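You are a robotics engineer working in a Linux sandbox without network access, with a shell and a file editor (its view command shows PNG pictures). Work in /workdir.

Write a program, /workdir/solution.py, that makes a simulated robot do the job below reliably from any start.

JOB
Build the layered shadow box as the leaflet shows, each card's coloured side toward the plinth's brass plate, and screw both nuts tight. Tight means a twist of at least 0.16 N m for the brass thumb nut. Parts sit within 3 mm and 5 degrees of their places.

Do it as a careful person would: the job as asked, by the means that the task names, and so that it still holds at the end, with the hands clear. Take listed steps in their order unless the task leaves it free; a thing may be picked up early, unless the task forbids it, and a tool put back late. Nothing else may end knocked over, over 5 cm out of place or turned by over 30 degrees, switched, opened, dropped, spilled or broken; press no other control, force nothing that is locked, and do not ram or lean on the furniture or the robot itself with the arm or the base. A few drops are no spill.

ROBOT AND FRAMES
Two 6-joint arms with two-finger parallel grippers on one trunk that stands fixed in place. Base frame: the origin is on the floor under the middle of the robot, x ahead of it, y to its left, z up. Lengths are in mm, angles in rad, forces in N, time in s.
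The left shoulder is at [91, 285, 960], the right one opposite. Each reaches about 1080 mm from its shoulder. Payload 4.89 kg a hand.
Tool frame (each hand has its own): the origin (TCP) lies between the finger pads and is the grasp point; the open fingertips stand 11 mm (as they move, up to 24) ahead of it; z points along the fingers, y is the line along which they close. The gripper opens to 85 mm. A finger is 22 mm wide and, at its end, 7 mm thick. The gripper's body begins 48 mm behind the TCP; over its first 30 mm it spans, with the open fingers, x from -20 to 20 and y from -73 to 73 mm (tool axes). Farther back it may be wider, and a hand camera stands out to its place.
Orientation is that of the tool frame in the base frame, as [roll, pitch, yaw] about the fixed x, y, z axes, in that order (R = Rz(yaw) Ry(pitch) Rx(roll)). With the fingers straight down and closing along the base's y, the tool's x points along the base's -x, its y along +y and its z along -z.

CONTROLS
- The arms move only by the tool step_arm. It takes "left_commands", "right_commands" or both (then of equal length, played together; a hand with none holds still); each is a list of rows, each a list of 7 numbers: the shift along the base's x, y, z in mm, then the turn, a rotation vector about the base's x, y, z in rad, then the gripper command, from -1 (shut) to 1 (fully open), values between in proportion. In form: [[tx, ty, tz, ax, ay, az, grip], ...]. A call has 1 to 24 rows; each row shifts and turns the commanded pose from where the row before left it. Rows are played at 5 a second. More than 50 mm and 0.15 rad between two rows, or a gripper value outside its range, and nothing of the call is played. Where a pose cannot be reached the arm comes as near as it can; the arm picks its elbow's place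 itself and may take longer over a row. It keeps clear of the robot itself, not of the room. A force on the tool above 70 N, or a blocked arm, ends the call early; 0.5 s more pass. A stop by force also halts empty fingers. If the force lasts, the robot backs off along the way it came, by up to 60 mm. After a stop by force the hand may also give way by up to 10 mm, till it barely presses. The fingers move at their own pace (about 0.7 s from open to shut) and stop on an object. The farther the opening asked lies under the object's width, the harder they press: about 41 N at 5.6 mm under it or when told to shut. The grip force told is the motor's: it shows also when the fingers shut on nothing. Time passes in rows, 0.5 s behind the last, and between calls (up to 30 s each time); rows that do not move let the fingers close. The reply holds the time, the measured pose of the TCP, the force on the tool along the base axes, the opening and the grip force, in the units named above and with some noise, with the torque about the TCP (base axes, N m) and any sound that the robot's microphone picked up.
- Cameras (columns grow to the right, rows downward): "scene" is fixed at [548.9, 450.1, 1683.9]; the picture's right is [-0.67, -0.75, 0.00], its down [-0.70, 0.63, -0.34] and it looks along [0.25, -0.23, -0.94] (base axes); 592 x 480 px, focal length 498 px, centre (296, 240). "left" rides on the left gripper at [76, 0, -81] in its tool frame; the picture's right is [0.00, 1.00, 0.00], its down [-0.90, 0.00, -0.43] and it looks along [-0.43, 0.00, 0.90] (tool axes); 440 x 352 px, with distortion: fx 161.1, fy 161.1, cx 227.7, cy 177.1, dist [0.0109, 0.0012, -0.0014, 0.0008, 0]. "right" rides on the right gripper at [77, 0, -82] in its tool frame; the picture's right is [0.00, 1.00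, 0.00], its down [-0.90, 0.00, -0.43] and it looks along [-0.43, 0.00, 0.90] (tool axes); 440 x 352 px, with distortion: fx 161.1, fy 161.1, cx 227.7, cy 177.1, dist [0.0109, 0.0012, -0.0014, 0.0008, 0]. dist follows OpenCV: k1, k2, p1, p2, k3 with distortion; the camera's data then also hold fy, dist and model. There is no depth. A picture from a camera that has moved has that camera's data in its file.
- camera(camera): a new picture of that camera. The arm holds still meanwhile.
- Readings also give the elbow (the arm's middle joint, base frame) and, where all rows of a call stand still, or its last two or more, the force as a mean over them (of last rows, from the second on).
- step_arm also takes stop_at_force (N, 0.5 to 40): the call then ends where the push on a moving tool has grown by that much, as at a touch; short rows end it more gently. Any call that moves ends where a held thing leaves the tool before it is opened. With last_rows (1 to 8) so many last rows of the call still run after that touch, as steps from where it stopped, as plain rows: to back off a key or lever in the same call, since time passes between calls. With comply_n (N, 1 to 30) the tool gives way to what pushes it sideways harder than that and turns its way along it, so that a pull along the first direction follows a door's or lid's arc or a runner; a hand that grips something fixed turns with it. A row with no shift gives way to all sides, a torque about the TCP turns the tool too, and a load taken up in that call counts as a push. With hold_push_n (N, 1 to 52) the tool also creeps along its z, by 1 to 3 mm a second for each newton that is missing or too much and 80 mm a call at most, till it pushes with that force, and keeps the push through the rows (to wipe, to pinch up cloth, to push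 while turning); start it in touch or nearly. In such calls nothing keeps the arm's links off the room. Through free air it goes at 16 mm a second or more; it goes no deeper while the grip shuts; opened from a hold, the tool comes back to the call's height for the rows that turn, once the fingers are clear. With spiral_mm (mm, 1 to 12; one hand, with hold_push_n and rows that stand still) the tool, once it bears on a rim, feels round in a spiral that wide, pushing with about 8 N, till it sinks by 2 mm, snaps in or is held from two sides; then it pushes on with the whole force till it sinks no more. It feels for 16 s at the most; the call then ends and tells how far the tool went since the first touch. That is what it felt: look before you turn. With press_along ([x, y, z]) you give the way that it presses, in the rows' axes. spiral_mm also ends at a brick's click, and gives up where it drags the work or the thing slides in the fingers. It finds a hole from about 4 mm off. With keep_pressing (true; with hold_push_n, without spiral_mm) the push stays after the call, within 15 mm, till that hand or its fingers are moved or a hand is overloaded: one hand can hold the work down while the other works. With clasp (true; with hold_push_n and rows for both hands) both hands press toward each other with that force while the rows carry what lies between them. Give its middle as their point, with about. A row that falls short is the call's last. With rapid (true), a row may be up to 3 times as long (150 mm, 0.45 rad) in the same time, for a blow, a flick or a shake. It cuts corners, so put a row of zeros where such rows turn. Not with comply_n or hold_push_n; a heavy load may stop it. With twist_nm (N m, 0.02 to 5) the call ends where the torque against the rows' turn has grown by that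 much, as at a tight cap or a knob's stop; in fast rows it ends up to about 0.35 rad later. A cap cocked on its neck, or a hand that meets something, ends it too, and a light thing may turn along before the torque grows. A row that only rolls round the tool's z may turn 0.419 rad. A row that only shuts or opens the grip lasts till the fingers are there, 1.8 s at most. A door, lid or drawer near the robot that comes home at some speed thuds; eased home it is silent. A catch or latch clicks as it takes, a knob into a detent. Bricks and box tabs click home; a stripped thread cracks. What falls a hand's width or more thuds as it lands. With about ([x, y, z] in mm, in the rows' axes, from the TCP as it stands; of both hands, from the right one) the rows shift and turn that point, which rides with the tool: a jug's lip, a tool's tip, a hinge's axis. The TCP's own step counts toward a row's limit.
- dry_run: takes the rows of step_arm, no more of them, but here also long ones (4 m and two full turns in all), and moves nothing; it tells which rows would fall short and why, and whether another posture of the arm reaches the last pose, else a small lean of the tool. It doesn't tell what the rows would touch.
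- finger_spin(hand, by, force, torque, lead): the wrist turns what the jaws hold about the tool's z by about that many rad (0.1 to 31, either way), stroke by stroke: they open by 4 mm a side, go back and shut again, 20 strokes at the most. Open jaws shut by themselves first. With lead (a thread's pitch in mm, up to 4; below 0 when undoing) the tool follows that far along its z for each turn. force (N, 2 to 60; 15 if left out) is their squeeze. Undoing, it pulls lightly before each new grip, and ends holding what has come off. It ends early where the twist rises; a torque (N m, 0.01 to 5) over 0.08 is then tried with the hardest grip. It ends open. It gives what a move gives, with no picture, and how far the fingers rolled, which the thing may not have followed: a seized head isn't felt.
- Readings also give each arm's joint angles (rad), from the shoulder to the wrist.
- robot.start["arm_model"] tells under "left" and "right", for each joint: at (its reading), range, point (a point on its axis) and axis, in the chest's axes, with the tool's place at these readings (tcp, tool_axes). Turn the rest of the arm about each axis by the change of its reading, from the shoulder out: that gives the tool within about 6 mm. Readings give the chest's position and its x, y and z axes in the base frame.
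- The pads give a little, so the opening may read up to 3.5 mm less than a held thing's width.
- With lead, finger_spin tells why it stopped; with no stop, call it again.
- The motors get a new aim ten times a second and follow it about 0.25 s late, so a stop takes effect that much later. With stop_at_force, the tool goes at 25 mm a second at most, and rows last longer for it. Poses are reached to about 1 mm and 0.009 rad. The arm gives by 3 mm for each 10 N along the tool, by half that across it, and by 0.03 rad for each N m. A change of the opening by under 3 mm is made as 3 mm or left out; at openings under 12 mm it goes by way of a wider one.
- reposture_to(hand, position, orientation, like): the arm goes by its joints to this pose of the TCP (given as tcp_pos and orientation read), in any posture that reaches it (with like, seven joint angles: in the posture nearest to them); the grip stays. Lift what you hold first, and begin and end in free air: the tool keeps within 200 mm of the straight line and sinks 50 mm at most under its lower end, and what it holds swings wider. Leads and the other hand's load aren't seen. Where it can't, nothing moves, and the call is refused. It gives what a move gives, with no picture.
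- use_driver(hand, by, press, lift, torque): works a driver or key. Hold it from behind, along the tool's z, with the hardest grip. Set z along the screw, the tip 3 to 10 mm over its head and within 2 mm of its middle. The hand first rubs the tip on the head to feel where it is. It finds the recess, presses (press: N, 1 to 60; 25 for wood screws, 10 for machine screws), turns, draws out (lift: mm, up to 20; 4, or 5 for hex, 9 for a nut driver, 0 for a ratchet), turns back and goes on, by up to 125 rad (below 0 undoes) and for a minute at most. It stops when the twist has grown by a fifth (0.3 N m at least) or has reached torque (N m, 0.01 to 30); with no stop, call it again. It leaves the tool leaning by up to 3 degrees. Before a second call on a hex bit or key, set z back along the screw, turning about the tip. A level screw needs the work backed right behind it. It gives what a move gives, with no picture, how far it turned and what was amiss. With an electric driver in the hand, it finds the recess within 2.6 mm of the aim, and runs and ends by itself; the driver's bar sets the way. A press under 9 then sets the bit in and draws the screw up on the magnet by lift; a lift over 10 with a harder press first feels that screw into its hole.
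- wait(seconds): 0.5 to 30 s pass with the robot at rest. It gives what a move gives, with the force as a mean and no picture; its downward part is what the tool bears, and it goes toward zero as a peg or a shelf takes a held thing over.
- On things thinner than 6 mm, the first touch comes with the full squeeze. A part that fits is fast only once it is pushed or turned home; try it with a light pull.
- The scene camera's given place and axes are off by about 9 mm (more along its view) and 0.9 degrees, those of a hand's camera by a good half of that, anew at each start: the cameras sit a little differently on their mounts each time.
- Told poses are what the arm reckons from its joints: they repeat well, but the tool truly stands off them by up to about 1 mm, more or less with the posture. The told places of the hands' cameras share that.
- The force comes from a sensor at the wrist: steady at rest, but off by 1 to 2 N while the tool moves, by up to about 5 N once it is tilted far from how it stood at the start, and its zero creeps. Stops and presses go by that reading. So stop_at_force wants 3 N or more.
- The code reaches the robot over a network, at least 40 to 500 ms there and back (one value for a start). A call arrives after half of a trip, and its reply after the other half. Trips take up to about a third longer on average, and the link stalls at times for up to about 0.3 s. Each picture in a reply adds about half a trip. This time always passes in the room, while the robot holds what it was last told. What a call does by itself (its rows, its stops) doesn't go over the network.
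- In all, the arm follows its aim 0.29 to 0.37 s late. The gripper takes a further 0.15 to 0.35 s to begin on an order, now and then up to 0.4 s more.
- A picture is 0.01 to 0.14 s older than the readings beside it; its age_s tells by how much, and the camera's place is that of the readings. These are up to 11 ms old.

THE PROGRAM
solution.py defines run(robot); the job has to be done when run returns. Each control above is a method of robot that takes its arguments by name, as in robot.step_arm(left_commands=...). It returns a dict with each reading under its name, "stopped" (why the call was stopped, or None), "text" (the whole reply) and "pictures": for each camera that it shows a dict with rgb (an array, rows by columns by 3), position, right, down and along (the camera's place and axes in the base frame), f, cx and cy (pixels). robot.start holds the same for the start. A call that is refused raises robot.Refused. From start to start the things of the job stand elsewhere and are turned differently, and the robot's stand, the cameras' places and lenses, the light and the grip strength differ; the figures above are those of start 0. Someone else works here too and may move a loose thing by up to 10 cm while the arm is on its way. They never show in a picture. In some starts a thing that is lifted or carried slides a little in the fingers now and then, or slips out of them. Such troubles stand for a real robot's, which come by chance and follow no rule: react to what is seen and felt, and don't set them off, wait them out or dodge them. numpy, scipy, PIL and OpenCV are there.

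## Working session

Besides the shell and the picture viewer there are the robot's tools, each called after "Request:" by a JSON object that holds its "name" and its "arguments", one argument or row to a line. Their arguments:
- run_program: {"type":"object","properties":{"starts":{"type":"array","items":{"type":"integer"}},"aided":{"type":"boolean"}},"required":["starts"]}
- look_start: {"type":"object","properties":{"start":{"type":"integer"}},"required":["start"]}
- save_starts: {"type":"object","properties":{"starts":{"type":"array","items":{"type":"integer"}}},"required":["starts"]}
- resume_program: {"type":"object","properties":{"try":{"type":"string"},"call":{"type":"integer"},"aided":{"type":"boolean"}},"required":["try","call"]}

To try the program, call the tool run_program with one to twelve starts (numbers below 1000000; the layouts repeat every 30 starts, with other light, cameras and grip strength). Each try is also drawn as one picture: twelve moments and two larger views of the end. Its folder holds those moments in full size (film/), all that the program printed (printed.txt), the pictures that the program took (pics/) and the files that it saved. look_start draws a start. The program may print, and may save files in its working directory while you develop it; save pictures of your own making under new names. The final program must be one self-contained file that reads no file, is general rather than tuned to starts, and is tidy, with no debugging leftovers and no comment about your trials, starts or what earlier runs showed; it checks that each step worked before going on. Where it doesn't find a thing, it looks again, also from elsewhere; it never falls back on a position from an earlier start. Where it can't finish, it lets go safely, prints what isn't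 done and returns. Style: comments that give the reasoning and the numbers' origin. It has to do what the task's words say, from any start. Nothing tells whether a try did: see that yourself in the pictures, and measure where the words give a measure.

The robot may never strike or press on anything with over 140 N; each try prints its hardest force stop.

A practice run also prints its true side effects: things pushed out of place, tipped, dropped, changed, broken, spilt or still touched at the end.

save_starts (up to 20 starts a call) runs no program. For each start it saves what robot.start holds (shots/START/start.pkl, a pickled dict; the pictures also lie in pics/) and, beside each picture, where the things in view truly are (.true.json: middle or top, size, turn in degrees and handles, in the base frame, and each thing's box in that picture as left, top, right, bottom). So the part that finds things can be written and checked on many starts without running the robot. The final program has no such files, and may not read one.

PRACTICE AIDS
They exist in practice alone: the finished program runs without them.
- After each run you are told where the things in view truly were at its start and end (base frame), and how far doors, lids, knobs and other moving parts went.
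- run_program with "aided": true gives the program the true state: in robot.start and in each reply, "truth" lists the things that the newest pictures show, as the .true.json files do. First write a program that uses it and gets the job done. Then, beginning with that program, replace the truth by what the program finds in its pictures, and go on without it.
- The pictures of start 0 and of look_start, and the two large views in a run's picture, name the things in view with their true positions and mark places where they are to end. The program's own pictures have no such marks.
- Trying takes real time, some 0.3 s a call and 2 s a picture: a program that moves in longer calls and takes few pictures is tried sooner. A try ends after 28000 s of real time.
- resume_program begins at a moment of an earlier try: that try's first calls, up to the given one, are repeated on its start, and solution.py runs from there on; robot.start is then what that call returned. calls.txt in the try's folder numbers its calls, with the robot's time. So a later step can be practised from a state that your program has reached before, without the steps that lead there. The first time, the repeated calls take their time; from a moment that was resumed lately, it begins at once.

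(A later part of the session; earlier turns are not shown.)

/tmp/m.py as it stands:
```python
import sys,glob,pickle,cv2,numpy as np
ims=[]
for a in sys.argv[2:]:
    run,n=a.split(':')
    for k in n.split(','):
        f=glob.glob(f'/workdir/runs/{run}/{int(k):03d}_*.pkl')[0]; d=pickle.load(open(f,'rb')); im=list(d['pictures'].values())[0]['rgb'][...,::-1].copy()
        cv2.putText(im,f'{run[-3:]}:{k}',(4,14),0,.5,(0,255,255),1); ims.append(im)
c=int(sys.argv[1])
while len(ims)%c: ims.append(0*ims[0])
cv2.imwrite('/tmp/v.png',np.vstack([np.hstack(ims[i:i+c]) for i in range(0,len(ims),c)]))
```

```bash
cd /tmp; timeout 300 python /workdir/dev/mock.py 0 9 2>&1 | tail -4 | cut -c1-250; cd /workdir; grep -c thread_roof solution.py; grep -n "thread_roof'" solution.py | cut -c1-120; ls runs | tail -2
```

```text
== start 0 |   !! t=86.3 wall expected [855. 188. 769.] is |   !! t=86.3 wall expected [855. 322. 769.] is   at nut [670. 255. 749.] 0 10   at nut [670. 255. 749.] 0 11 | OK | sim 715.4 calls 206 cpu 34.5
== start 9   at plinth [870. 305. 749.] 0 1 |   !! t=98.0 plinth expected [870. 305. 749.] is |   !! t=98.0 wall expected [870. 238. 769.] is |   !! t=98.0 wall expected [870. 372. 769.] is   at nut [720. 305. 749.] 0 10   at nut [720. 305. 749.] 0 1
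3
2573:for _n in ("rake", 'thread', 'thread_roof', 'stage_nut', 'press_home', 'spin'): _wrap(Job, _n)
023_start258
023_start261
```

Request:
{"name": "run_program", "arguments": {
  "starts": [276,279,283,286,287,288,292,293,295,296],
  "aided": true
}}

```text
start 276: the program ran to its end; ended at 1018 s after 364 calls; force stops 0; side effects: none; picture: runs/024_start276/film.png
truly, at the start (base frame, mm): weighted plinth middle [855.0, 255.0, 820.0], turned -90.0 degrees; grooved side wall middle [719.0, 73.0, 799.0], turned 180.0 degrees; grooved side wall middle [659.0, 73.0, 799.0], turned 0.0 degrees; yellow sky card middle [790.0, 437.0, 799.0], turned -90.0 degrees; pink mountain card middle [795.0, 73.0, 799.0], turned -90.0 degrees; purple hill card middle [930.0, 437.0, 799.0], turned -90.0 degrees; blue sail card middle [930.0, 73.0, 799.0], turned -90.0 degrees; green tree card middle [860.0, 437.0, 799.0], turned -90.0 degrees; black grass card middle [720.0, 437.0, 799.0], turned -90.0 degrees; clear pane middle [862.0, 73.0, 799.0], turned -90.0 degrees; crested roof middle [694.0, 255.0, 768.0], turned -90.0 degrees; brass thumb nut middle [1017.0, 530.0, 747.0], turned 109.0 degrees; brass thumb nut middle [902.0, 475.0, 756.0], turned -3.0 degrees
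truly, at the end (base frame, mm): weighted plinth middle [855.0, 256.0, 820.0], turned -89.0 degrees; grooved side wall middle [856.0, 189.0, 819.0], turned 90.0 degrees; grooved side wall middle [854.0, 323.0, 819.0], turned -89.0 degrees; yellow sky card middle [897.0, 256.0, 819.0], turned -89.0 degrees; pink mountain card middle [883.0, 255.0, 819.0], turned -89.0 degrees; purple hill card middle [869.0, 256.0, 819.0], turned -89.0 degrees; blue sail card middle [855.0, 255.0, 819.0], turned -89.0 degrees; green tree card middle [842.0, 255.0, 819.0], turned -89.0 degrees; black grass card middle [828.0, 256.0, 819.0], turned -89.0 degrees; clear pane middle [814.0, 255.0, 819.0], turned -89.0 degrees; crested roof middle [855.0, 256.0, 889.0], turned -89.0 degrees; brass thumb nut middle [854.0, 326.0, 885.0], turned 84.0 degrees; brass thumb nut middle [856.0, 186.0, 885.0], turned -139.0 degrees
The shadow box is built and both nuts are tight.

start 279: the program ran to its end; ended at 1177 s after 518 calls; force stops 0; side effects: none; picture: runs/024_start279/film.png
truly, at the start (base frame, mm): weighted plinth middle [905.0, 305.0, 820.0], turned -90.0 degrees; grooved side wall middle [769.0, 123.0, 799.0], turned 180.0 degrees; grooved side wall middle [709.0, 123.0, 799.0], turned 0.0 degrees; yellow sky card middle [840.0, 487.0, 799.0], turned -90.0 degrees; pink mountain card middle [845.0, 123.0, 799.0], turned -90.0 degrees; purple hill card middle [980.0, 487.0, 799.0], turned -90.0 degrees; blue sail card middle [980.0, 123.0, 799.0], turned -90.0 degrees; green tree card middle [910.0, 487.0, 799.0], turned -90.0 degrees; black grass card middle [770.0, 487.0, 799.0], turned -90.0 degrees; clear pane middle [912.0, 123.0, 799.0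], turned -90.0 degrees; crested roof middle [744.0, 305.0, 768.0], turned -90.0 degrees; brass thumb nut middle [948.0, 514.0, 756.0], turned 10.0 degrees; brass thumb nut middle [727.0, 516.0, 756.0], turned 81.0 degrees; cream project board middle [840.0, 305.0, 754.0], turned -90.0 degrees
truly, at the end (base frame, mm): weighted plinth middle [875.0, 305.0, 820.0], turned -88.0 degrees; grooved side wall middle [877.0, 238.0, 819.0], turned 92.0 degrees; grooved side wall middle [872.0, 372.0, 819.0], turned -88.0 degrees; yellow sky card middle [917.0, 307.0, 819.0], turned -87.0 degrees; pink mountain card middle [903.0, 306.0, 819.0], turned -88.0 degrees; purple hill card middle [888.0, 306.0, 819.0], turned -88.0 degrees; blue sail card middle [875.0, 305.0, 819.0], turned -88.0 degrees; green tree card middle [861.0, 305.0, 819.0], turned -88.0 degrees; black grass card middle [847.0, 303.0, 819.0], turned -88.0 degrees; clear pane middle [832.0, 303.0, 819.0], turned -88.0 degrees; crested roof middle [875.0, 305.0, 889.0], turned -88.0 degrees; brass thumb nut middle [770.0, 312.0, 756.0], turned -67.0 degrees; brass thumb nut middle [872.0, 375.0, 885.0], turned 55.0 degrees
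Looking for it, because the yellow card slipped out of the fingers.
Trying again, because the yellow card is still not held by its top.
Looking for it, because the nut slipped out of the fingers.
Stopped, because a nut lies where the fingers cannot get at it. Not fitted: nut.

start 283: the program ran to its end; ended at 2786 s after 693 calls; force stops 0; side effects: none; picture: runs/024_start283/film.png
truly, at the start (base frame, mm): weighted plinth middle [838.0, 320.0, 820.0], turned 86.0 degrees; grooved side wall middle [719.0, 123.0, 799.0], turned 180.0 degrees; grooved side wall middle [659.0, 123.0, 799.0], turned 0.0 degrees; yellow sky card middle [790.0, 487.0, 799.0], turned -90.0 degrees; pink mountain card middle [795.0, 123.0, 799.0], turned -90.0 degrees; purple hill card middle [930.0, 487.0, 799.0], turned -90.0 degrees; blue sail card middle [930.0, 123.0, 799.0], turned -90.0 degrees; green tree card middle [860.0, 487.0, 799.0], turned -90.0 degrees; black grass card middle [720.0, 487.0, 799.0], turned -90.0 degrees; clear pane middle [862.0, 123.0, 799.0], turned -90.0 degrees; crested roof middle [694.0, 305.0, 768.0], turned -90.0 degrees; brass thumb nut middle [624.0, 534.0, 756.0], turned -155.0 degrees; brass thumb nut middle [687.0, 549.0, 756.0], turned 141.0 degrees
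truly, at the end (base frame, mm): weighted plinth middle [838.0, 320.0, 820.0], turned 86.0 degrees; grooved side wall middle [833.0, 253.0, 819.0], turned 86.0 degrees; grooved side wall middle [843.0, 387.0, 819.0], turned -94.0 degrees; yellow sky card middle [796.0, 322.0, 819.0], turned 86.0 degrees; pink mountain card middle [810.0, 322.0, 819.0], turned 86.0 degrees; purple hill card middle [879.0, 487.0, 794.0], turned -90.0 degrees; blue sail card middle [930.0, 123.0, 799.0], turned -90.0 degrees; green tree card middle [856.0, 487.0, 799.0], turned -90.0 degrees; black grass card middle [720.0, 487.0, 799.0], turned -90.0 degrees; clear pane middle [862.0, 123.0, 799.0], turned -90.0 degrees; crested roof middle [694.0, 305.0, 768.0], turned -90.0 degrees; brass thumb nut middle [624.0, 534.0, 756.0], turned -155.0 degrees; brass thumb nut middle [687.0, 549.0, 756.0], turned 141.0 degrees; cream project board middle [790.0, 305.0, 754.0], turned -90.0 degrees
Looking for it, because the purple card slipped out of the fingers.
Trying again, because the fingers closed to 0.0 mm on the purple card.
Trying again, because the fingers closed to 6.8 mm on the purple card.
Trying again, because the fingers closed to 0.0 mm on the purple card.
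Trying again, because the fingers closed to 0.0 mm on the purple card.
Trying again, because the fingers closed to 0.0 mm on the purple card.
Trying again, because the fingers closed to 0.0 mm on the purple card.
Trying again, because the fingers closed to 0.0 mm on the purple card.
Trying again, because the fingers closed to 6.8 mm on the purple card.
Trying again, because the fingers closed to 0.0 mm on the purple card.
Stopped, because ten attempts with the purple card have failed. Not fitted: purple card, blue card, green card, black card, clear pane, roof, nut, nut.

start 286: the program ran to its end; ended at 527 s after 245 calls; force stops 0; side effects: scene tree on the floor; picture: runs/024_start286/film.png
truly, at the start (base frame, mm): weighted plinth middle [855.0, 305.0, 820.0], turned -90.0 degrees; grooved side wall middle [719.0, 123.0, 799.0], turned 180.0 degrees; grooved side wall middle [659.0, 123.0, 799.0], turned 0.0 degrees; yellow sky card middle [790.0, 487.0, 799.0], turned -90.0 degrees; pink mountain card middle [795.0, 123.0, 799.0], turned -90.0 degrees; purple hill card middle [930.0, 487.0, 799.0], turned -90.0 degrees; blue sail card middle [930.0, 123.0, 799.0], turned -90.0 degrees; green tree card middle [860.0, 487.0, 799.0], turned -90.0 degrees; black grass card middle [720.0, 487.0, 799.0], turned -90.0 degrees; clear pane middle [862.0, 123.0, 799.0], turned -90.0 degrees; crested roof middle [694.0, 305.0, 768.0], turned -90.0 degrees; brass thumb nut middle [751.0, 485.0, 756.0], turned -160.0 degrees; brass thumb nut middle [623.0, 458.0, 756.0], turned -177.0 degrees; cream project board middle [790.0, 305.0, 754.0], turned -90.0 degrees
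truly, at the end (base frame, mm): weighted plinth middle [855.0, 305.0, 820.0], turned -90.0 degrees; grooved side wall middle [855.0, 238.0, 819.0], turned 90.0 degrees; grooved side wall middle [855.0, 372.0, 819.0], turned -90.0 degrees; yellow sky card middle [897.0, 305.0, 819.0], turned -91.0 degrees; pink mountain card middle [883.0, 305.0, 819.0], turned -90.0 degrees; purple hill card middle [869.0, 305.0, 819.0], turned -90.0 degrees; blue sail card middle [855.0, 304.0, 819.0], turned -90.0 degrees; green tree card middle [508.0, 198.0, 1.0], turned 145.0 degrees; black grass card middle [720.0, 487.0, 799.0], turned -90.0 degrees; clear pane middle [862.0, 123.0, 799.0], turned -90.0 degrees; crested roof middle [694.0, 305.0, 768.0], turned -90.0 degrees; brass thumb nut middle [751.0, 485.0, 756.0], turned -160.0 degrees; brass thumb nut middle [623.0, 458.0, 756.0], turned -177.0 degrees
Looking for it, because the green card slipped out of the fingers.
Trying again, because there is no room to pass the green card from hand to hand.
Trying again, because there is no room to pass the green card from hand to hand.
Trying again, because there is no room to pass the green card from hand to hand.
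Trying again, because there is no room to pass the green card from hand to hand.
Trying again, because there is no room to pass the green card from hand to hand.
Trying again, because there is no room to pass the green card from hand to hand.
Trying again, because there is no room to pass the green card from hand to hand.
Trying again, because there is no room to pass the green card from hand to hand.
Trying again, because there is no room to pass the green card from hand to hand.
Stopped, because ten attempts with the green card have failed. Not fitted: green card, black card, clear pane, roof, nut, nut.

start 287: the program ran to its end; ended at 1078 s after 341 calls; force stops 0; side effects: none; picture: runs/024_start287/film.png
truly, at the start (base frame, mm): weighted plinth middle [853.0, 259.0, 820.0], turned -90.0 degrees; grooved side wall middle [717.0, 77.0, 799.0], turned -180.0 degrees; grooved side wall middle [657.0, 77.0, 799.0], turned 0.0 degrees; yellow sky card middle [788.0, 441.0, 799.0], turned -90.0 degrees; pink mountain card middle [793.0, 77.0, 799.0], turned -90.0 degrees; purple hill card middle [928.0, 442.0, 799.0], turned -90.0 degrees; blue sail card middle [928.0, 78.0, 799.0], turned -90.0 degrees; green tree card middle [858.0, 441.0, 799.0], turned -90.0 degrees; black grass card middle [718.0, 441.0, 799.0], turned -90.0 degrees; clear pane middle [860.0, 77.0, 799.0], turned -90.0 degrees; crested roof middle [685.0, 214.0, 768.0], turned -176.0 degrees; brass thumb nut middle [947.0, 553.0, 747.0], turned 22.0 degrees; brass thumb nut middle [613.0, 318.0, 756.0], turned 60.0 degrees
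truly, at the end (base frame, mm): weighted plinth middle [853.0, 260.0, 820.0], turned -89.0 degrees; grooved side wall middle [854.0, 193.0, 819.0], turned 90.0 degrees; grooved side wall middle [852.0, 327.0, 819.0], turned -90.0 degrees; yellow sky card middle [896.0, 260.0, 819.0], turned -89.0 degrees; pink mountain card middle [881.0, 260.0, 819.0], turned -90.0 degrees; purple hill card middle [867.0, 261.0, 819.0], turned -90.0 degrees; blue sail card middle [854.0, 260.0, 819.0], turned -89.0 degrees; green tree card middle [840.0, 260.0, 819.0], turned -89.0 degrees; black grass card middle [826.0, 260.0, 819.0], turned -89.0 degrees; clear pane middle [811.0, 260.0, 819.0], turned -89.0 degrees; crested roof middle [853.0, 261.0, 889.0], turned 91.0 degrees; brass thumb nut middle [854.0, 190.0, 885.0], turned -7.0 degrees; brass thumb nut middle [853.0, 330.0, 885.0], turned 50.0 degrees
Trying again, because the nut is not where it was.
The shadow box is built and both nuts are tight.

start 288: the program ran to its end; ended at 1136 s after 418 calls; force stops 0; side effects: none; picture: runs/024_start288/film.png
truly, at the start (base frame, mm): weighted plinth middle [870.0, 242.0, 820.0], turned -176.0 degrees; grooved side wall middle [719.0, 73.0, 799.0], turned 180.0 degrees; grooved side wall middle [659.0, 73.0, 799.0], turned 0.0 degrees; yellow sky card middle [790.0, 437.0, 799.0], turned -90.0 degrees; pink mountain card middle [795.0, 73.0, 799.0], turned -90.0 degrees; purple hill card middle [930.0, 437.0, 799.0], turned -90.0 degrees; blue sail card middle [930.0, 73.0, 799.0], turned -90.0 degrees; green tree card middle [860.0, 437.0, 799.0], turned -90.0 degrees; black grass card middle [720.0, 437.0, 799.0], turned -90.0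 degrees; clear pane middle [862.0, 73.0, 799.0], turned -90.0 degrees; crested roof middle [694.0, 255.0, 768.0], turned -90.0 degrees; brass thumb nut middle [626.0, 524.0, 752.0], turned 1.0 degrees; brass thumb nut middle [678.0, 480.0, 756.0], turned -142.0 degrees
truly, at the end (base frame, mm): weighted plinth middle [863.0, 255.0, 820.0], turned -91.0 degrees; grooved side wall middle [864.0, 322.0, 819.0], turned -92.0 degrees; grooved side wall middle [861.0, 188.0, 819.0], turned 89.0 degrees; yellow sky card middle [905.0, 254.0, 819.0], turned -92.0 degrees; pink mountain card middle [890.0, 255.0, 819.0], turned -91.0 degrees; purple hill card middle [876.0, 255.0, 819.0], turned -91.0 degrees; blue sail card middle [863.0, 256.0, 819.0], turned -92.0 degrees; green tree card middle [849.0, 256.0, 819.0], turned -91.0 degrees; black grass card middle [835.0, 256.0, 819.0], turned -91.0 degrees; clear pane middle [821.0, 257.0, 819.0], turned -91.0 degrees; crested roof middle [863.0, 256.0, 889.0], turned 89.0 degrees; brass thumb nut middle [865.0, 325.0, 885.0], turned -96.0 degrees; brass thumb nut middle [861.0, 185.0, 885.0], turned 176.0 degrees
Trying again, because the green card is not where it was.
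Looking for it, because the nut slipped out of the fingers.
The shadow box is built and both nuts are tight.

start 292: the program ran to its end; ended at 964 s after 347 calls; force stops 0; side effects: none; picture: runs/024_start292/film.png
truly, at the start (base frame, mm): weighted plinth middle [855.0, 255.0, 820.0], turned -90.0 degrees; grooved side wall middle [719.0, 73.0, 799.0], turned 180.0 degrees; grooved side wall middle [659.0, 73.0, 799.0], turned 0.0 degrees; yellow sky card middle [790.0, 437.0, 799.0], turned -90.0 degrees; pink mountain card middle [795.0, 73.0, 799.0], turned -90.0 degrees; purple hill card middle [930.0, 437.0, 799.0], turned -90.0 degrees; blue sail card middle [930.0, 73.0, 799.0], turned -90.0 degrees; green tree card middle [860.0, 437.0, 799.0], turned -90.0 degrees; black grass card middle [720.0, 437.0, 799.0], turned -90.0 degrees; clear pane middle [862.0, 73.0, 799.0], turned -90.0 degrees; crested roof middle [694.0, 255.0, 768.0], turned -90.0 degrees; brass thumb nut middle [851.0, 547.0, 747.0], turned -107.0 degrees; brass thumb nut middle [900.0, 431.0, 756.0], turned -162.0 degrees
truly, at the end (base frame, mm): weighted plinth middle [855.0, 255.0, 820.0], turned -90.0 degrees; grooved side wall middle [855.0, 188.0, 819.0], turned 90.0 degrees; grooved side wall middle [855.0, 322.0, 819.0], turned -90.0 degrees; yellow sky card middle [897.0, 255.0, 819.0], turned -90.0 degrees; pink mountain card middle [883.0, 255.0, 819.0], turned -90.0 degrees; purple hill card middle [869.0, 256.0, 819.0], turned -90.0 degrees; blue sail card middle [855.0, 255.0, 819.0], turned -90.0 degrees; green tree card middle [841.0, 255.0, 819.0], turned -90.0 degrees; black grass card middle [828.0, 255.0, 819.0],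 turned -90.0 degrees; clear pane middle [813.0, 255.0, 819.0], turned -90.0 degrees; crested roof middle [854.0, 255.0, 889.0], turned -90.0 degrees; brass thumb nut middle [855.0, 325.0, 885.0], turned 111.0 degrees; brass thumb nut middle [855.0, 185.0, 885.0], turned -128.0 degrees
The shadow box is built and both nuts are tight.

start 293: the program ran to its end; ended at 1062 s after 367 calls; force stops 0; side effects: none; picture: runs/024_start293/film.png
truly, at the start (base frame, mm): weighted plinth middle [855.0, 255.0, 820.0], turned -90.0 degrees; grooved side wall middle [719.0, 73.0, 799.0], turned 180.0 degrees; grooved side wall middle [659.0, 73.0, 799.0], turned 0.0 degrees; yellow sky card middle [790.0, 437.0, 799.0], turned -90.0 degrees; pink mountain card middle [795.0, 73.0, 799.0], turned -90.0 degrees; purple hill card middle [930.0, 437.0, 799.0], turned -90.0 degrees; blue sail card middle [930.0, 73.0, 799.0], turned -90.0 degrees; green tree card middle [860.0, 437.0, 799.0], turned -90.0 degrees; black grass card middle [720.0, 437.0, 799.0], turned -90.0 degrees; clear pane middle [862.0, 73.0, 799.0], turned -90.0 degrees; crested roof middle [694.0, 255.0, 768.0], turned -90.0 degrees; brass thumb nut middle [679.0, 545.0, 747.0], turned 161.0 degrees; brass thumb nut middle [825.0, 467.0, 756.0], turned -163.0 degrees; cream project board middle [790.0, 255.0, 754.0], turned -90.0 degrees
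truly, at the end (base frame, mm): weighted plinth middle [848.0, 262.0, 820.0], turned -95.0 degrees; grooved side wall middle [841.0, 195.0, 819.0], turned 85.0 degrees; grooved side wall middle [853.0, 328.0, 819.0], turned -95.0 degrees; yellow sky card middle [889.0, 258.0, 819.0], turned -95.0 degrees; pink mountain card middle [876.0, 259.0, 819.0], turned -95.0 degrees; purple hill card middle [862.0, 261.0, 819.0], turned -95.0 degrees; blue sail card middle [847.0, 262.0, 819.0], turned -95.0 degrees; green tree card middle [834.0, 263.0, 819.0], turned -95.0 degrees; black grass card middle [819.0, 265.0, 819.0], turned -95.0 degrees; clear pane middle [806.0, 265.0, 819.0], turned -95.0 degrees; crested roof middle [847.0, 262.0, 889.0], turned -95.0 degrees; brass thumb nut middle [854.0, 331.0, 885.0], turned 135.0 degrees; brass thumb nut middle [842.0, 192.0, 885.0], turned 173.0 degrees
Trying again, because the nut is not where it was.
The shadow box is built and both nuts are tight.

start 295: the program ran to its end; ended at 1076 s after 376 calls; force stops 0; side effects: none; picture: runs/024_start295/film.png
truly, at the start (base frame, mm): weighted plinth middle [855.0, 255.0, 820.0], turned -90.0 degrees; grooved side wall middle [719.0, 73.0, 799.0], turned 180.0 degrees; grooved side wall middle [659.0, 73.0, 799.0], turned 0.0 degrees; yellow sky card middle [790.0, 437.0, 799.0], turned -90.0 degrees; pink mountain card middle [795.0, 73.0, 799.0], turned -90.0 degrees; purple hill card middle [930.0, 437.0, 799.0], turned -90.0 degrees; blue sail card middle [930.0, 73.0, 799.0], turned -90.0 degrees; green tree card middle [860.0, 437.0, 799.0], turned -90.0 degrees; black grass card middle [720.0, 437.0, 799.0], turned -90.0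 degrees; clear pane middle [862.0, 73.0, 799.0], turned -90.0 degrees; crested roof middle [694.0, 255.0, 768.0], turned -90.0 degrees; brass thumb nut middle [620.0, 451.0, 756.0], turned 28.0 degrees; brass thumb nut middle [893.0, 404.0, 756.0], turned -140.0 degrees; cream project board middle [790.0, 255.0, 754.0], turned -90.0 degrees
truly, at the end (base frame, mm): weighted plinth middle [854.0, 254.0, 820.0], turned -90.0 degrees; grooved side wall middle [854.0, 187.0, 819.0], turned 90.0 degrees; grooved side wall middle [854.0, 322.0, 819.0], turned -90.0 degrees; yellow sky card middle [896.0, 254.0, 819.0], turned -90.0 degrees; pink mountain card middle [882.0, 254.0, 819.0], turned -90.0 degrees; purple hill card middle [868.0, 255.0, 819.0], turned -90.0 degrees; blue sail card middle [854.0, 254.0, 819.0], turned -90.0 degrees; green tree card middle [840.0, 255.0, 819.0], turned -90.0 degrees; black grass card middle [826.0, 255.0, 819.0], turned -90.0 degrees; clear pane middle [812.0, 255.0, 819.0], turned -90.0 degrees; crested roof middle [853.0, 254.0, 889.0], turned 90.0 degrees; brass thumb nut middle [854.0, 324.0, 885.0], turned 21.0 degrees; brass thumb nut middle [854.0, 184.0, 885.0], turned -95.0 degrees
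Looking for it, because the nut slipped out of the fingers.
The shadow box is built and both nuts are tight.

start 296: the program ran to its end; ended at 1015 s after 341 calls; force stops 0; side effects: none; picture: runs/024_start296/film.png
truly, at the start (base frame, mm): weighted plinth middle [855.0, 255.0, 820.0], turned -90.0 degrees; grooved side wall middle [719.0, 73.0, 799.0], turned 180.0 degrees; grooved side wall middle [659.0, 73.0, 799.0], turned 0.0 degrees; yellow sky card middle [790.0, 437.0, 799.0], turned -90.0 degrees; pink mountain card middle [795.0, 73.0, 799.0], turned -90.0 degrees; purple hill card middle [930.0, 437.0, 799.0], turned -90.0 degrees; blue sail card middle [930.0, 73.0, 799.0], turned -90.0 degrees; green tree card middle [860.0, 437.0, 799.0], turned -90.0 degrees; black grass card middle [720.0, 437.0, 799.0], turned -90.0 degrees; clear pane middle [862.0, 73.0, 799.0], turned -90.0 degrees; crested roof middle [694.0, 255.0, 768.0], turned -90.0 degrees; brass thumb nut middle [642.0, 393.0, 756.0], turned 71.0 degrees; brass thumb nut middle [752.0, 443.0, 756.0], turned -33.0 degrees
truly, at the end (base frame, mm): weighted plinth middle [846.0, 247.0, 820.0], turned -84.0 degrees; grooved side wall middle [852.0, 180.0, 819.0], turned 96.0 degrees; grooved side wall middle [839.0, 314.0, 819.0], turned -84.0 degrees; yellow sky card middle [888.0, 252.0, 819.0], turned -85.0 degrees; pink mountain card middle [874.0, 251.0, 819.0], turned -84.0 degrees; purple hill card middle [860.0, 248.0, 819.0], turned -84.0 degrees; blue sail card middle [846.0, 247.0, 819.0], turned -84.0 degrees; green tree card middle [832.0, 245.0, 819.0], turned -84.0 degrees; black grass card middle [818.0, 245.0, 819.0], turned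 -84.0 degrees; clear pane middle [804.0, 242.0, 819.0], turned -84.0 degrees; crested roof middle [846.0, 248.0, 889.0], turned 96.0 degrees; brass thumb nut middle [839.0, 317.0, 885.0], turned 51.0 degrees; brass thumb nut middle [853.0, 178.0, 885.0], turned 7.0 degrees
The shadow box is built and both nuts are tight.
```

```bash
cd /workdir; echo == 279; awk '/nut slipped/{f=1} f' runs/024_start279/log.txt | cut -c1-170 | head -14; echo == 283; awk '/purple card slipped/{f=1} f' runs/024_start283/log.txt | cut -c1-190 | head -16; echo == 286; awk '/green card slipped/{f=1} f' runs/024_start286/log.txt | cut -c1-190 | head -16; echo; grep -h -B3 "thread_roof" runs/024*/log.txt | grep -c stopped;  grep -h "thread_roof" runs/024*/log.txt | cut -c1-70
```

```text
== 279
PRINT Looking for it, because the nut slipped out of the fingers.
t=1163 #85 match False nut [802.  269.3 756.5] yaw 0.0 tilt 0.0 | err [ 32.  -42.7   0.5] yaw -67.0 tilt 180 sup 0.00  (0s)
t=1163 #85 match True nut [769.6 311.2 756.7] yaw -180.0 tilt 178.9 | err [-0.4 -0.8  0.7] yaw -67.0 tilt 180 sup 0.91  (1s)
t=1168 #87 match True nut [769.3 311.1 757.2] yaw 180.0 tilt 176.7 | err [-0.7 -0.9  1.2] yaw -67.0 tilt 180 sup 0.92  (0s)
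t=1168 #87 find_again  nut [769.3 311.1 757.2] yaw 180.0 tilt 176.7 | err [-0.7 -0.9  1.2] yaw -67.0 tilt 180 sup 0.92  (9s)
t=1168 #87 rake raised nut [769.3 311.1 757.2] yaw 180.0 tilt 176.7 | err [-0.7 -0.9  1.2] yaw -67.0 tilt 180 sup 0.00  (0s)
t=1168 #87 stage_nut raised nut [769.3 311.1 757.2] yaw 180.0 tilt 176.7 | err [-0.7 -0.9  1.2] yaw -67.0 tilt 180 sup 0.00  (4s)
PRINT Stopped, because a nut lies where the fingers cannot get at it. Not fitted: nut.
== 283
PRINT Looking for it, because the purple card slipped out of the fingers.
t=271 #27 match False purple card [836.8 479.5 799. ] yaw -89.9 tilt 0.6 | err [-93.2  -7.5  -0. ] yaw -90.0 tilt 0 sup 0.54  (0s)
t=272 #28 match False purple card [836.8 479.5 799. ] yaw -89.9 tilt 0.6 | err [-42.2  -7.5   5. ] yaw -90.0 tilt 28 sup 0.54  (0s)
t=274 #29 match True purple card [720.9 486.5 799. ] yaw -90.1 tilt 0.0 | err [-158.1   -0.5    5. ] yaw -90.0 tilt 28 sup 0.63  (3s)
t=286 #31 match True purple card [824.9 449.9 923.1] yaw 1.4 tilt 90.5 | err [-54.1 -37.1 129.1] yaw -90.0 tilt 28 sup 0.31  (3s)
t=296 #32 match True purple card [1029.6  201.7  899.1] yaw 91.0 tilt 77.5 | err [ 150.6 -285.3  105.1] yaw -90.0 tilt 28 sup 0.32  (4s)
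t=310 #34 match True purple card [970.3 191.9 804.3] yaw 89.9 tilt 160.7 | err [  91.3 -295.1   10.3] yaw -90.0 tilt 28 sup 0.36  (4s)
t=318 #35 match False purple card [1018.8  224.1  886. ] yaw 178.7 tilt 88.9 | err [ 139.8 -262.9   92. ] yaw -90.0 tilt 28 sup 0.26  (5s)
t=333 #37 match False purple card [1009.3  202.7  907.6] yaw 6.0 tilt 86.9 | err [ 130.3 -284.3  113.6] yaw -90.0 tilt 28 sup 0.29  (4s)
t=341 #38 match False purple card [1028.   245.9  894.1] yaw 89.6 tilt 74.2 | err [ 149.  -241.1  100.1] yaw -90.0 tilt 28 sup 0.27  (9s)
t=358 #40 match True purple card [991.7 313.6 883.7] yaw 85.1 tilt 129.6 | err [ 112.7 -173.4   89.7] yaw -90.0 tilt 28 sup 0.33  (3s)
t=358 #40 find_again  purple card [970.3 191.9 804.3] yaw 89.9 tilt 160.7 | err [  91.3 -295.1   10.3] yaw -90.0 tilt 28 sup 0.33  (131s)
t=376 GRIP left purple card top=False w=3 tip 0 at [21.9  0.  15.9] z [ 3.3  0.6 -9.4] left [0.5 1.  0. ] opening 0.0 F [1.6 0.6 0.5]
PRINT Trying again, because the fingers closed to 0.0 mm on the purple card.
t=386 #42 match False purple card [986.2 213.4 883.5] yaw 80.8 tilt 67.0 | err [ 107.2 -273.6   89.5] yaw -90.0 tilt 28 sup 0.27  (3s)
t=386 #42 match False purple card [1014.8  185.7  876.2] yaw 115.0 tilt 46.9 | err [ 135.8 -301.3   82.2] yaw -90.0 tilt 28 sup 0.32  (3s)
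== 286
PRINT Looking for it, because the green card slipped out of the fingers.
t=394 #37 match False green card [741.2 476.6 799. ] yaw -90.1 tilt 0.4 | err [-118.8  -10.4   -0. ] yaw -90.0 tilt 0 sup 0.36  (0s)
t=396 #38 match False green card [741.2 476.6 799. ] yaw -90.1 tilt 0.4 | err [-31.8  -8.4  33. ] yaw -90.0 tilt 90 sup 0.36  (0s)
t=399 #39 match True green card [773.5 484.5 768. ] yaw -90.1 tilt 89.4 | err [ 0.5 -0.5  2. ] yaw -90.0 tilt 90 sup 0.58  (3s)
t=411 #41 match True green card [773.3 484.4 767.4] yaw -90.0 tilt 89.4 | err [ 0.3 -0.6  1.4] yaw -90.0 tilt 90 sup 0.61  (6s)
t=411 #41 find_again  green card [773.3 484.4 767.4] yaw -90.0 tilt 89.4 | err [ 0.3 -0.6  1.4] yaw -90.0 tilt 90 sup 0.61  (30s)
t=437 GRIP left green card top=False w=3 tip 49 at [53.5  0.  78.6] z [ 0.4  6.4 -7.6] left [-0.2  0.1 -0.8] opening 10.7 F [-0.6  0.7  3.1]
t=454 #43 calibrate_right  green card [708.7 247.5 960.2] yaw -40.6 tilt 86.0 | err [-3.3  1.5  1.2] yaw -103.0 tilt 89 sup 0.58  (5s)
t=454 #43 match True green card [711.2 246.  960. ] yaw -105.4 tilt 89.5 | err [-0.8 -0.   1. ] yaw -103.0 tilt 89 sup 0.52  (6s)
t=454 #43 measure_hold  green card [711.2 246.  960. ] yaw -105.4 tilt 89.5 | err [-0.8 -0.   1. ] yaw -103.0 tilt 89 sup 0.52  (18s)
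t=483 GRIP right green card top=False w=3 tip 0 at [-43.2   0.   84.1] z [ 8.3  2.6 -4.9] left [-0.4  0.4  0.7] opening 3.1 F [ 2.3 -0.1  0.1]
PRINT Trying again, because there is no room to pass the green card from hand to hand.
PRINT Trying again, because there is no room to pass the green card from hand to hand.
PRINT Trying again, because there is no room to pass the green card from hand to hand.
PRINT Trying again, because there is no room to pass the green card from hand to hand.
PRINT Trying again, because there is no room to pass the green card from hand to hand.

1
t=495 #54 thread_roof  roof [856.1 254.9 893.5] yaw -89.7 tilt 0.2 | e
t=885 #72 thread_roof  roof [875.5 304.1 892.1] yaw -88.4 tilt 0.4 | e
t=593 #54 thread_roof  roof [853.  258.5 891.9] yaw -90.0 tilt 0.2 | e
t=604 #63 thread_roof  roof [863.6 255.9 891.3] yaw -91.5 tilt 0.3 | e
t=498 #54 thread_roof  roof [854.7 254.6 891.1] yaw -90.1 tilt 0.3 | e
t=554 #58 thread_roof  roof [854.9 254.6 891.1] yaw -90.0 tilt 0.2 | e
t=544 #58 thread_roof  roof [854.6 253.3 892.3] yaw -90.1 tilt 0.4 | e
t=571 #54 thread_roof  roof [855.4 255.2 891.9] yaw -90.2 tilt 0.2 | e
```

```bash
cd /workdir; python /tmp/m.py 3 024_start283:27,28,29 024_start286:37,38,39; grep -B6 "purple card slipped" runs/024_start283/log.txt | cut -c1-170;  grep -B3 "green card slipped" runs/024_start286/log.txt | cut -c1-170; grep -B3 "nut slipped" runs/024_start279/log.txt | cut -c1-170; awk '/yellow card slipped/{f=1} f' runs/024_start279/log.txt | grep "GRIP\|PRINT\|measure_hold\|find_again" | head -22 | cut -c1-170
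```

```text
t=197 #21 height_over_seat -0.5 yellow card [796.2 323.4 819. ] yaw 85.8 tilt 0.0 | err [0.2 1.4 0. ] yaw 86.0 tilt 0 sup 0.74  (1s)
t=204 #22 confirm True pink card [795.  123.1 799. ] yaw -90.0 tilt 0.5 | err [-0.   0.1  0. ] yaw -90.0 tilt 0 sup 0.67  (1s)
t=223 #24 check_load True pink card [810.8 322.8 937.6] yaw 85.9 tilt 0.2 | err [-0.2 -0.2  0.6] yaw 86.0 tilt 0 sup 0.66  (2s)
t=240 #26 height_over_seat -2.6 pink card [810.  322.2 819. ] yaw 85.8 tilt 0.0 | err [0.  0.2 0. ] yaw 86.0 tilt 0 sup 0.78  (1s)
t=248 #27 confirm True purple card [930.  486.9 799. ] yaw -90.0 tilt 0.6 | err [ 0.  -0.1  0. ] yaw -90.0 tilt 0 sup 0.54  (0s)
   t=262.8 stopped: stopped in row 7 (left hand): the held thing left the tool; the commanded pose is now the  tcp [ 837.4  476.5 1001.6]
PRINT Looking for it, because the purple card slipped out of the fingers.
t=364 #36 height_over_seat -0.1 blue card [855.1 304.9 819. ] yaw -90.4 tilt 0.0 | err [ 0.1  0.9 -0. ] yaw -90.0 tilt 0 sup 0.57  (2s)
t=372 #37 confirm True green card [859.9 486.4 799. ] yaw -90.0 tilt 0.3 | err [-0.1 -0.6 -0. ] yaw -90.0 tilt 0 sup 0.36  (1s)
   t=385.9 stopped: stopped in row 5 (left hand): the held thing left the tool; the commanded pose is now the  tcp [741.5 473.7 901.6]
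PRINT Looking for it, because the green card slipped out of the fingers.
t=1138 #82 stage_nut  nut [721.1 304.7 756.5] yaw 1.8 tilt 0.0 | err [ 0.1 -0.3  0.5] yaw 11.0 tilt 0 sup 0.00  (23s)
t=1141 #83 confirm True nut [721.5 305.2 756.5] yaw 1.4 tilt 0.0 | err [0.5 0.2 0.5] yaw 11.0 tilt 0 sup 0.94  (0s)
   t=1152.7 stopped: stopped in row 5 (left hand): the held thing left the tool; the commanded pose is now the  tcp [782.9 260.6 920.7]
PRINT Looking for it, because the nut slipped out of the fingers.
PRINT Looking for it, because the yellow card slipped out of the fingers.
t=268 #25 find_again  yellow card [857.  487.3 767.1] yaw -89.8 tilt 89.9 | err [0.  0.3 1.1] yaw -90.0 tilt 90 sup 0.78  (29s)
t=290 GRIP left yellow card top=False w=3 tip 44 at [57.3  0.  13.1] z [ 5.3  4.9 -6.9] left [ 0.5 -1.  -1.6] opening 10.5 F [-1.9 -1.2  1.7]
t=314 #27 measure_hold  yellow card [753.9 253.2 949.2] yaw -41.4 tilt 41.0 | err [-0.1  1.2  0.2] yaw 140.0 tilt 139 sup 0.42  (16s)
t=346 GRIP right yellow card top=False w=3 tip 0 at [-46.1   0.   16.4] z [ 0.1  3.1 -9.5] left [-0.7 -0.1 -0.2] opening 3.1 F [2.8 2.6 1.2]
t=366 GRIP left yellow card top=True w=3.0 tip 0 at [-30.    0.   79.1] z [-3.4 -5.1 -7.9] left [ 0.5 -0.5  0.7] opening 2.8 F [-1.3  1.4 -0.7]
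t=382 #29 measure_hold  yellow card [763.  245.2 984.9] yaw 140.7 tilt 179.0 | err [ 0.   0.2 -0.1] yaw 140.0 tilt 179 sup 0.39  (12s)
t=408 GRIP right yellow card top=False w=3 tip 0 at [-46.1   0.   16.4] z [ 4.3  6.8 -5.9] left [-0.  -0.   0.2] opening 3.1 F [ 1.4  1.6 -0.2]
t=431 GRIP left yellow card top=True w=3.0 tip 0 at [ 7.4 -0.  81.1] z [ 4.  -5.2 -7.6] left [ 0.6 -0.3 -0.6] opening 2.8 F [-1.6 -0.7 -1.4]
t=453 #31 measure_hold  yellow card [723.3 277.5 991.7] yaw 139.5 tilt 150.5 | err [-1.7  0.5  0.7] yaw -40.0 tilt 30 sup 0.51  (19s)
t=487 GRIP right yellow card top=False w=3 tip 0 at [46.1  0.  83.6] z [ 1.6  4.6 -8.7] left [-0.2 -0.2 -0.2] opening 3.1 F [ 1.   1.7 -0.4]
PRINT Trying again, because the yellow card is still not held by its top.
t=512 GRIP left yellow card top=True w=3.0 tip 0 at [-50.1   0.   80. ] z [ 1.4 -5.5 -8.2] left [-0.8  0.   0.3] opening 2.8 F [-1.9 -1.  -1.3]
t=527 #33 measure_hold  yellow card [ 781.3  228.7 1005.6] yaw 139.7 tilt 159.9 | err [-0.7 -0.3  0.6] yaw 140.0 tilt 160 sup 0.43  (13s)
t=552 GRIP right yellow card top=False w=3 tip 0 at [-46.1  -0.   83.6] z [-0.8  5.7 -8.2] left [-1.2 -0.4 -0.3] opening 3.1 F [0.  2.8 0.4]
t=573 GRIP left yellow card top=True w=3.0 tip 0 at [47.6  0.  79.3] z [ 8.8 -2.8 -4. ] left [-1.   0.3  0.6] opening 2.8 F [-2.5 -0.9 -2.5]
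t=590 #35 measure_hold  yellow card [699.7 297.8 999.5] yaw -39.9 tilt 9.7 | err [-0.3  0.8  0.5] yaw -40.0 tilt 10 sup 0.49  (12s)
t=921 #77 find_again  nut [719.2 305.3 756.5] yaw -0.1 tilt 0.0 | err [-0.8  0.3  0.5] yaw 76.0 tilt 0 sup 0.91  (4s)
t=1138 #82 find_again  nut [721.1 304.7 756.5] yaw 1.8 tilt 0.0 | err [ 0.1 -0.3  0.5] yaw 11.0 tilt 0 sup 0.90  (4s)
PRINT Looking for it, because the nut slipped out of the fingers.
t=1168 #87 find_again  nut [769.3 311.1 757.2] yaw 180.0 tilt 176.7 | err [-0.7 -0.9  1.2] yaw -67.0 tilt 180 sup 0.92  (9s)
PRINT Stopped, because a nut lies where the fingers cannot get at it. Not fitted: nut.
```

View /tmp/v.png

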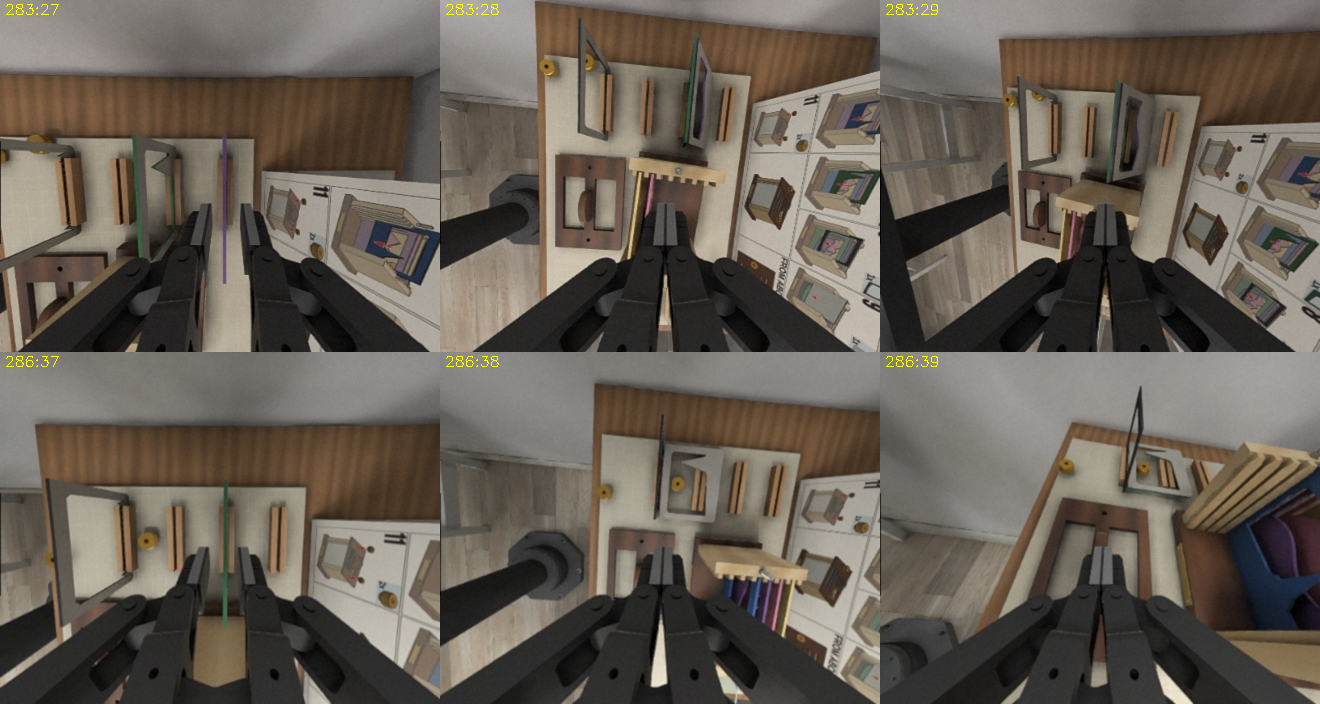

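```bash
cd /workdir; cat dev/mockfall.py | cut -c1-220; sed -n 12,60p dev/mock.py | cut -c1-200; sed -n 94,113p src/b_vision.py; python /tmp/m.py 3 024_start279:26,27,30,31,34,35
```

```text
"""kinematic test of picking up the fallen parts of dev/fall_truth.pkl"""
exec(open('/workdir/dev/falls.py').read())
from mock import Mock
T=pickle.load(open('/workdir/dev/fall_truth.pkl','rb'))
class M(Mock):
    def __init__(s,st): s.start=s.st=dict(st); s.calls=0; s.width=None; s.hold={}
    def step_arm(s,**k):
        before=dict(s.st); st=Mock.step_arm(s,**k); st['stopped']=None
        for h in('left','right'):
            if h+'_commands' in k:
                w=42.5*(k[h+'_commands'][-1][6]+1)
                if w>0: s.hold[h]=0
                elif before[h+'_opening']>0 and s.next: s.hold[h]=s.next.pop()
                st[h+'_opening']=max(w,s.hold.get(h,0))
        return st
def case(S,p,vs,label):
    w0=S.world; rb=M(w0.readings); rb.next=[]; J=Job(rb); w=J.world; w.things=w0.things; w.built=w0.built
    J.seats={p:card_seat(LAYERS.index(p.name)) if p.kind=='card' else wall_seat(1) if p.kind=='wall' else ROOF_SEAT}
    S=J.sight; S.look=lambda hand='left':type('V',(),{'pose':getattr(w,hand).pose@CAMERA})()
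    S.calibrate_right=lambda v:print(f'[{len(v)} views]',end=''); S.match=lambda *a:True; S.confirm=S.check_load=lambda *a:True; S.height_over_seat=lambda *a:0
    g=J.grip
    def grip(arm,gr):
        st=arm.settle
        def settle(*a): st(*a); rb.next=[gr.width]
        arm.settle=settle; g(arm,gr); del arm.settle
        print(f' {arm.hand}:{"top" if gr.by_top else gr.width} z{arm.pose[:3,2].round(1)}',end='')
    J.grip=grip; t=time.time(); t0=rb.st['t']; print(label,end='')
    try: J.fit(p); print(' OK',end='')
    except (Trouble,GiveUp) as e: print(' FAIL',e,end='')
    print(f' sim {rb.st["t"]-t0:.0f} cpu {time.time()-t:.0f}')
if __name__=='__main__':
    for c in fall_cases():
        if (c[0],c[1]) not in T: continue
        S,p,vs=load_fall(c); p.pose=T[c[0],c[1]]; case(S,p,vs,f'{c[0][-7:]} {c[2]}')
        s.start=pickle.load(open(f'/workdir/shots/{n}/start.pkl','rb')); s.start['truth']=truth_of(n); s.st={k:v for k,v in s.start.items() if k!='pictures'}; s.g=g; s.calls=0; s.width=None
    def step_arm(s,left_commands=None,right_commands=None,**k):
        s.calls+=1; st=dict(s.st)
        for h,rows in(('left',left_commands),('right',right_commands)):
            if not rows: continue
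            assert len(rows)<=24
            p=np.array(st[h+'_tcp_pos'],float); R=Rot.from_euler('xyz',st[h+'_orientation'])
            for r in rows:
                assert np.linalg.norm(r[:3])<=50 and np.linalg.norm(r[3:6])<=.15 and -1<=r[6]<=1
                p+=r[:3]; R=Rot.from_rotvec(r[3:6])*R
            st[h+'_tcp_pos']=list(p); st[h+'_orientation']=list(R.as_euler('xyz')); w=42.5*(rows[-1][6]+1)
            if h=='left':
                if w>0: s.held=None
                elif st['left_opening']>0 and s.width: s.held=s.width; s.width=None
                w=max(w,getattr(s,'held',None) or 0)
            st[h+'_opening']=w; st['t']=round(st['t']+len(rows)*.2+.9,1)
        s.st=st; return st
    def finger_spin(s,**k):
        st=dict(s.st); st['stopped']='the twist at the wrist rose to the torque asked for'; st['fingers rolled']=36; s.st['left_opening']=st['left_opening']=35; s.st['t']+=140; return st
if __name__=='__main__':
    g={}; exec(open('/workdir/src/a_base.py').read()+open('/workdir/dev/stub_sight.py').read()+open('/workdir/src/c_job.py').read(),g)
    S=g['Sight']; J=g['Job']; V=len(sys.argv)<3
    S.shot=lambda s,*a:{'truth':s.w.robot.start['truth']}
    def confirm(s,p): s.w.robot.width=g['GRIP_WIDTH'][p.kind]; return True
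    S.confirm=confirm; S.check_load=lambda s:(s.w.left.load.kind in('roof','card') and s.w.right.travel(s.watch_pose())) or True; S.height_over_seat=lambda s,p,seat:s.w.built.__setitem__(p,seat) or 0;
    S.find_again=lambda s,p,*a:(a and s.w.put(p,a[0])) or print('   at',p.name,p.place,round(g['tilt_of'](p.pose)),len(s.w.built),end='')
    S.calibrate_right=lambda s,v:s.w.right.travel(s.watch_pose())
    _grip=J.grip
    def grip(s,a,gr):
        _grip(s,a,gr)
        if V: print(f"  t={s.world.readings['t']} {a.load.name} tcp {a.pose[:3,3]} z {a.pose[:3,2]*10} x {a.pose[:3,0]} spare {a.spare(a.pose[None])}")
    J.grip=grip; g['print']=lambda *a:None if '##' in a[0] else print(' |',a[0].replace('The shadow box is built and both nuts are tight.','OK'),end='')
    for n in sys.argv[1:]:
        t=time.time(); m=Mock(int(n),g); print('== start',n,end=''); g['run'](m); print(' | sim',m.st['t'],'calls',m.calls,'cpu',round(time.time()-t,1))
    "purple card": [(-52, 51), (-28, 51), (22, 37), (52, 47)],
    "blue card": [(-52, 29), (11, 29), (17, 63), (27, 29), (52, 29)],
    "green card": [(-52, 29), (-43, 29), (-34, 70), (-22, 24), (52, 19)],
    "black card": [(-52, 15), (52, 15)],
}


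def card_outline(name):
    """The rim and the front are coloured; the bars around a window are 10 mm wide."""
    card = prism(oblong(-62, 62, 0, CARD_HEIGHT), -1.5, 1.5, name, 10)
    if name in SKYLINES:
        card += prism(SKYLINES[name] + [(52, 88.5), (-52, 88.5)], -1.5, 1.5, name, 10, 8, hole=True)
    if name == "yellow card":       # only its painted sun tells top from bottom
        sun = prism(circle(11, 30, 12) + (0, 71), 0, 1.5, "sun", 11).top()
        sun.normal[:, 1], sun.span[:, 1] = sun.normal[:, 0], sun.span[:, 0]
        card += sun
    if name != "clear pane":
        card.paint[:, 1] = PAINTS["card's back"]
    upright = turn(X, 90)[:3, :3].round()
    return Outline(*(array @ upright.T for array in card.arrays[:4]), card.paint)
```

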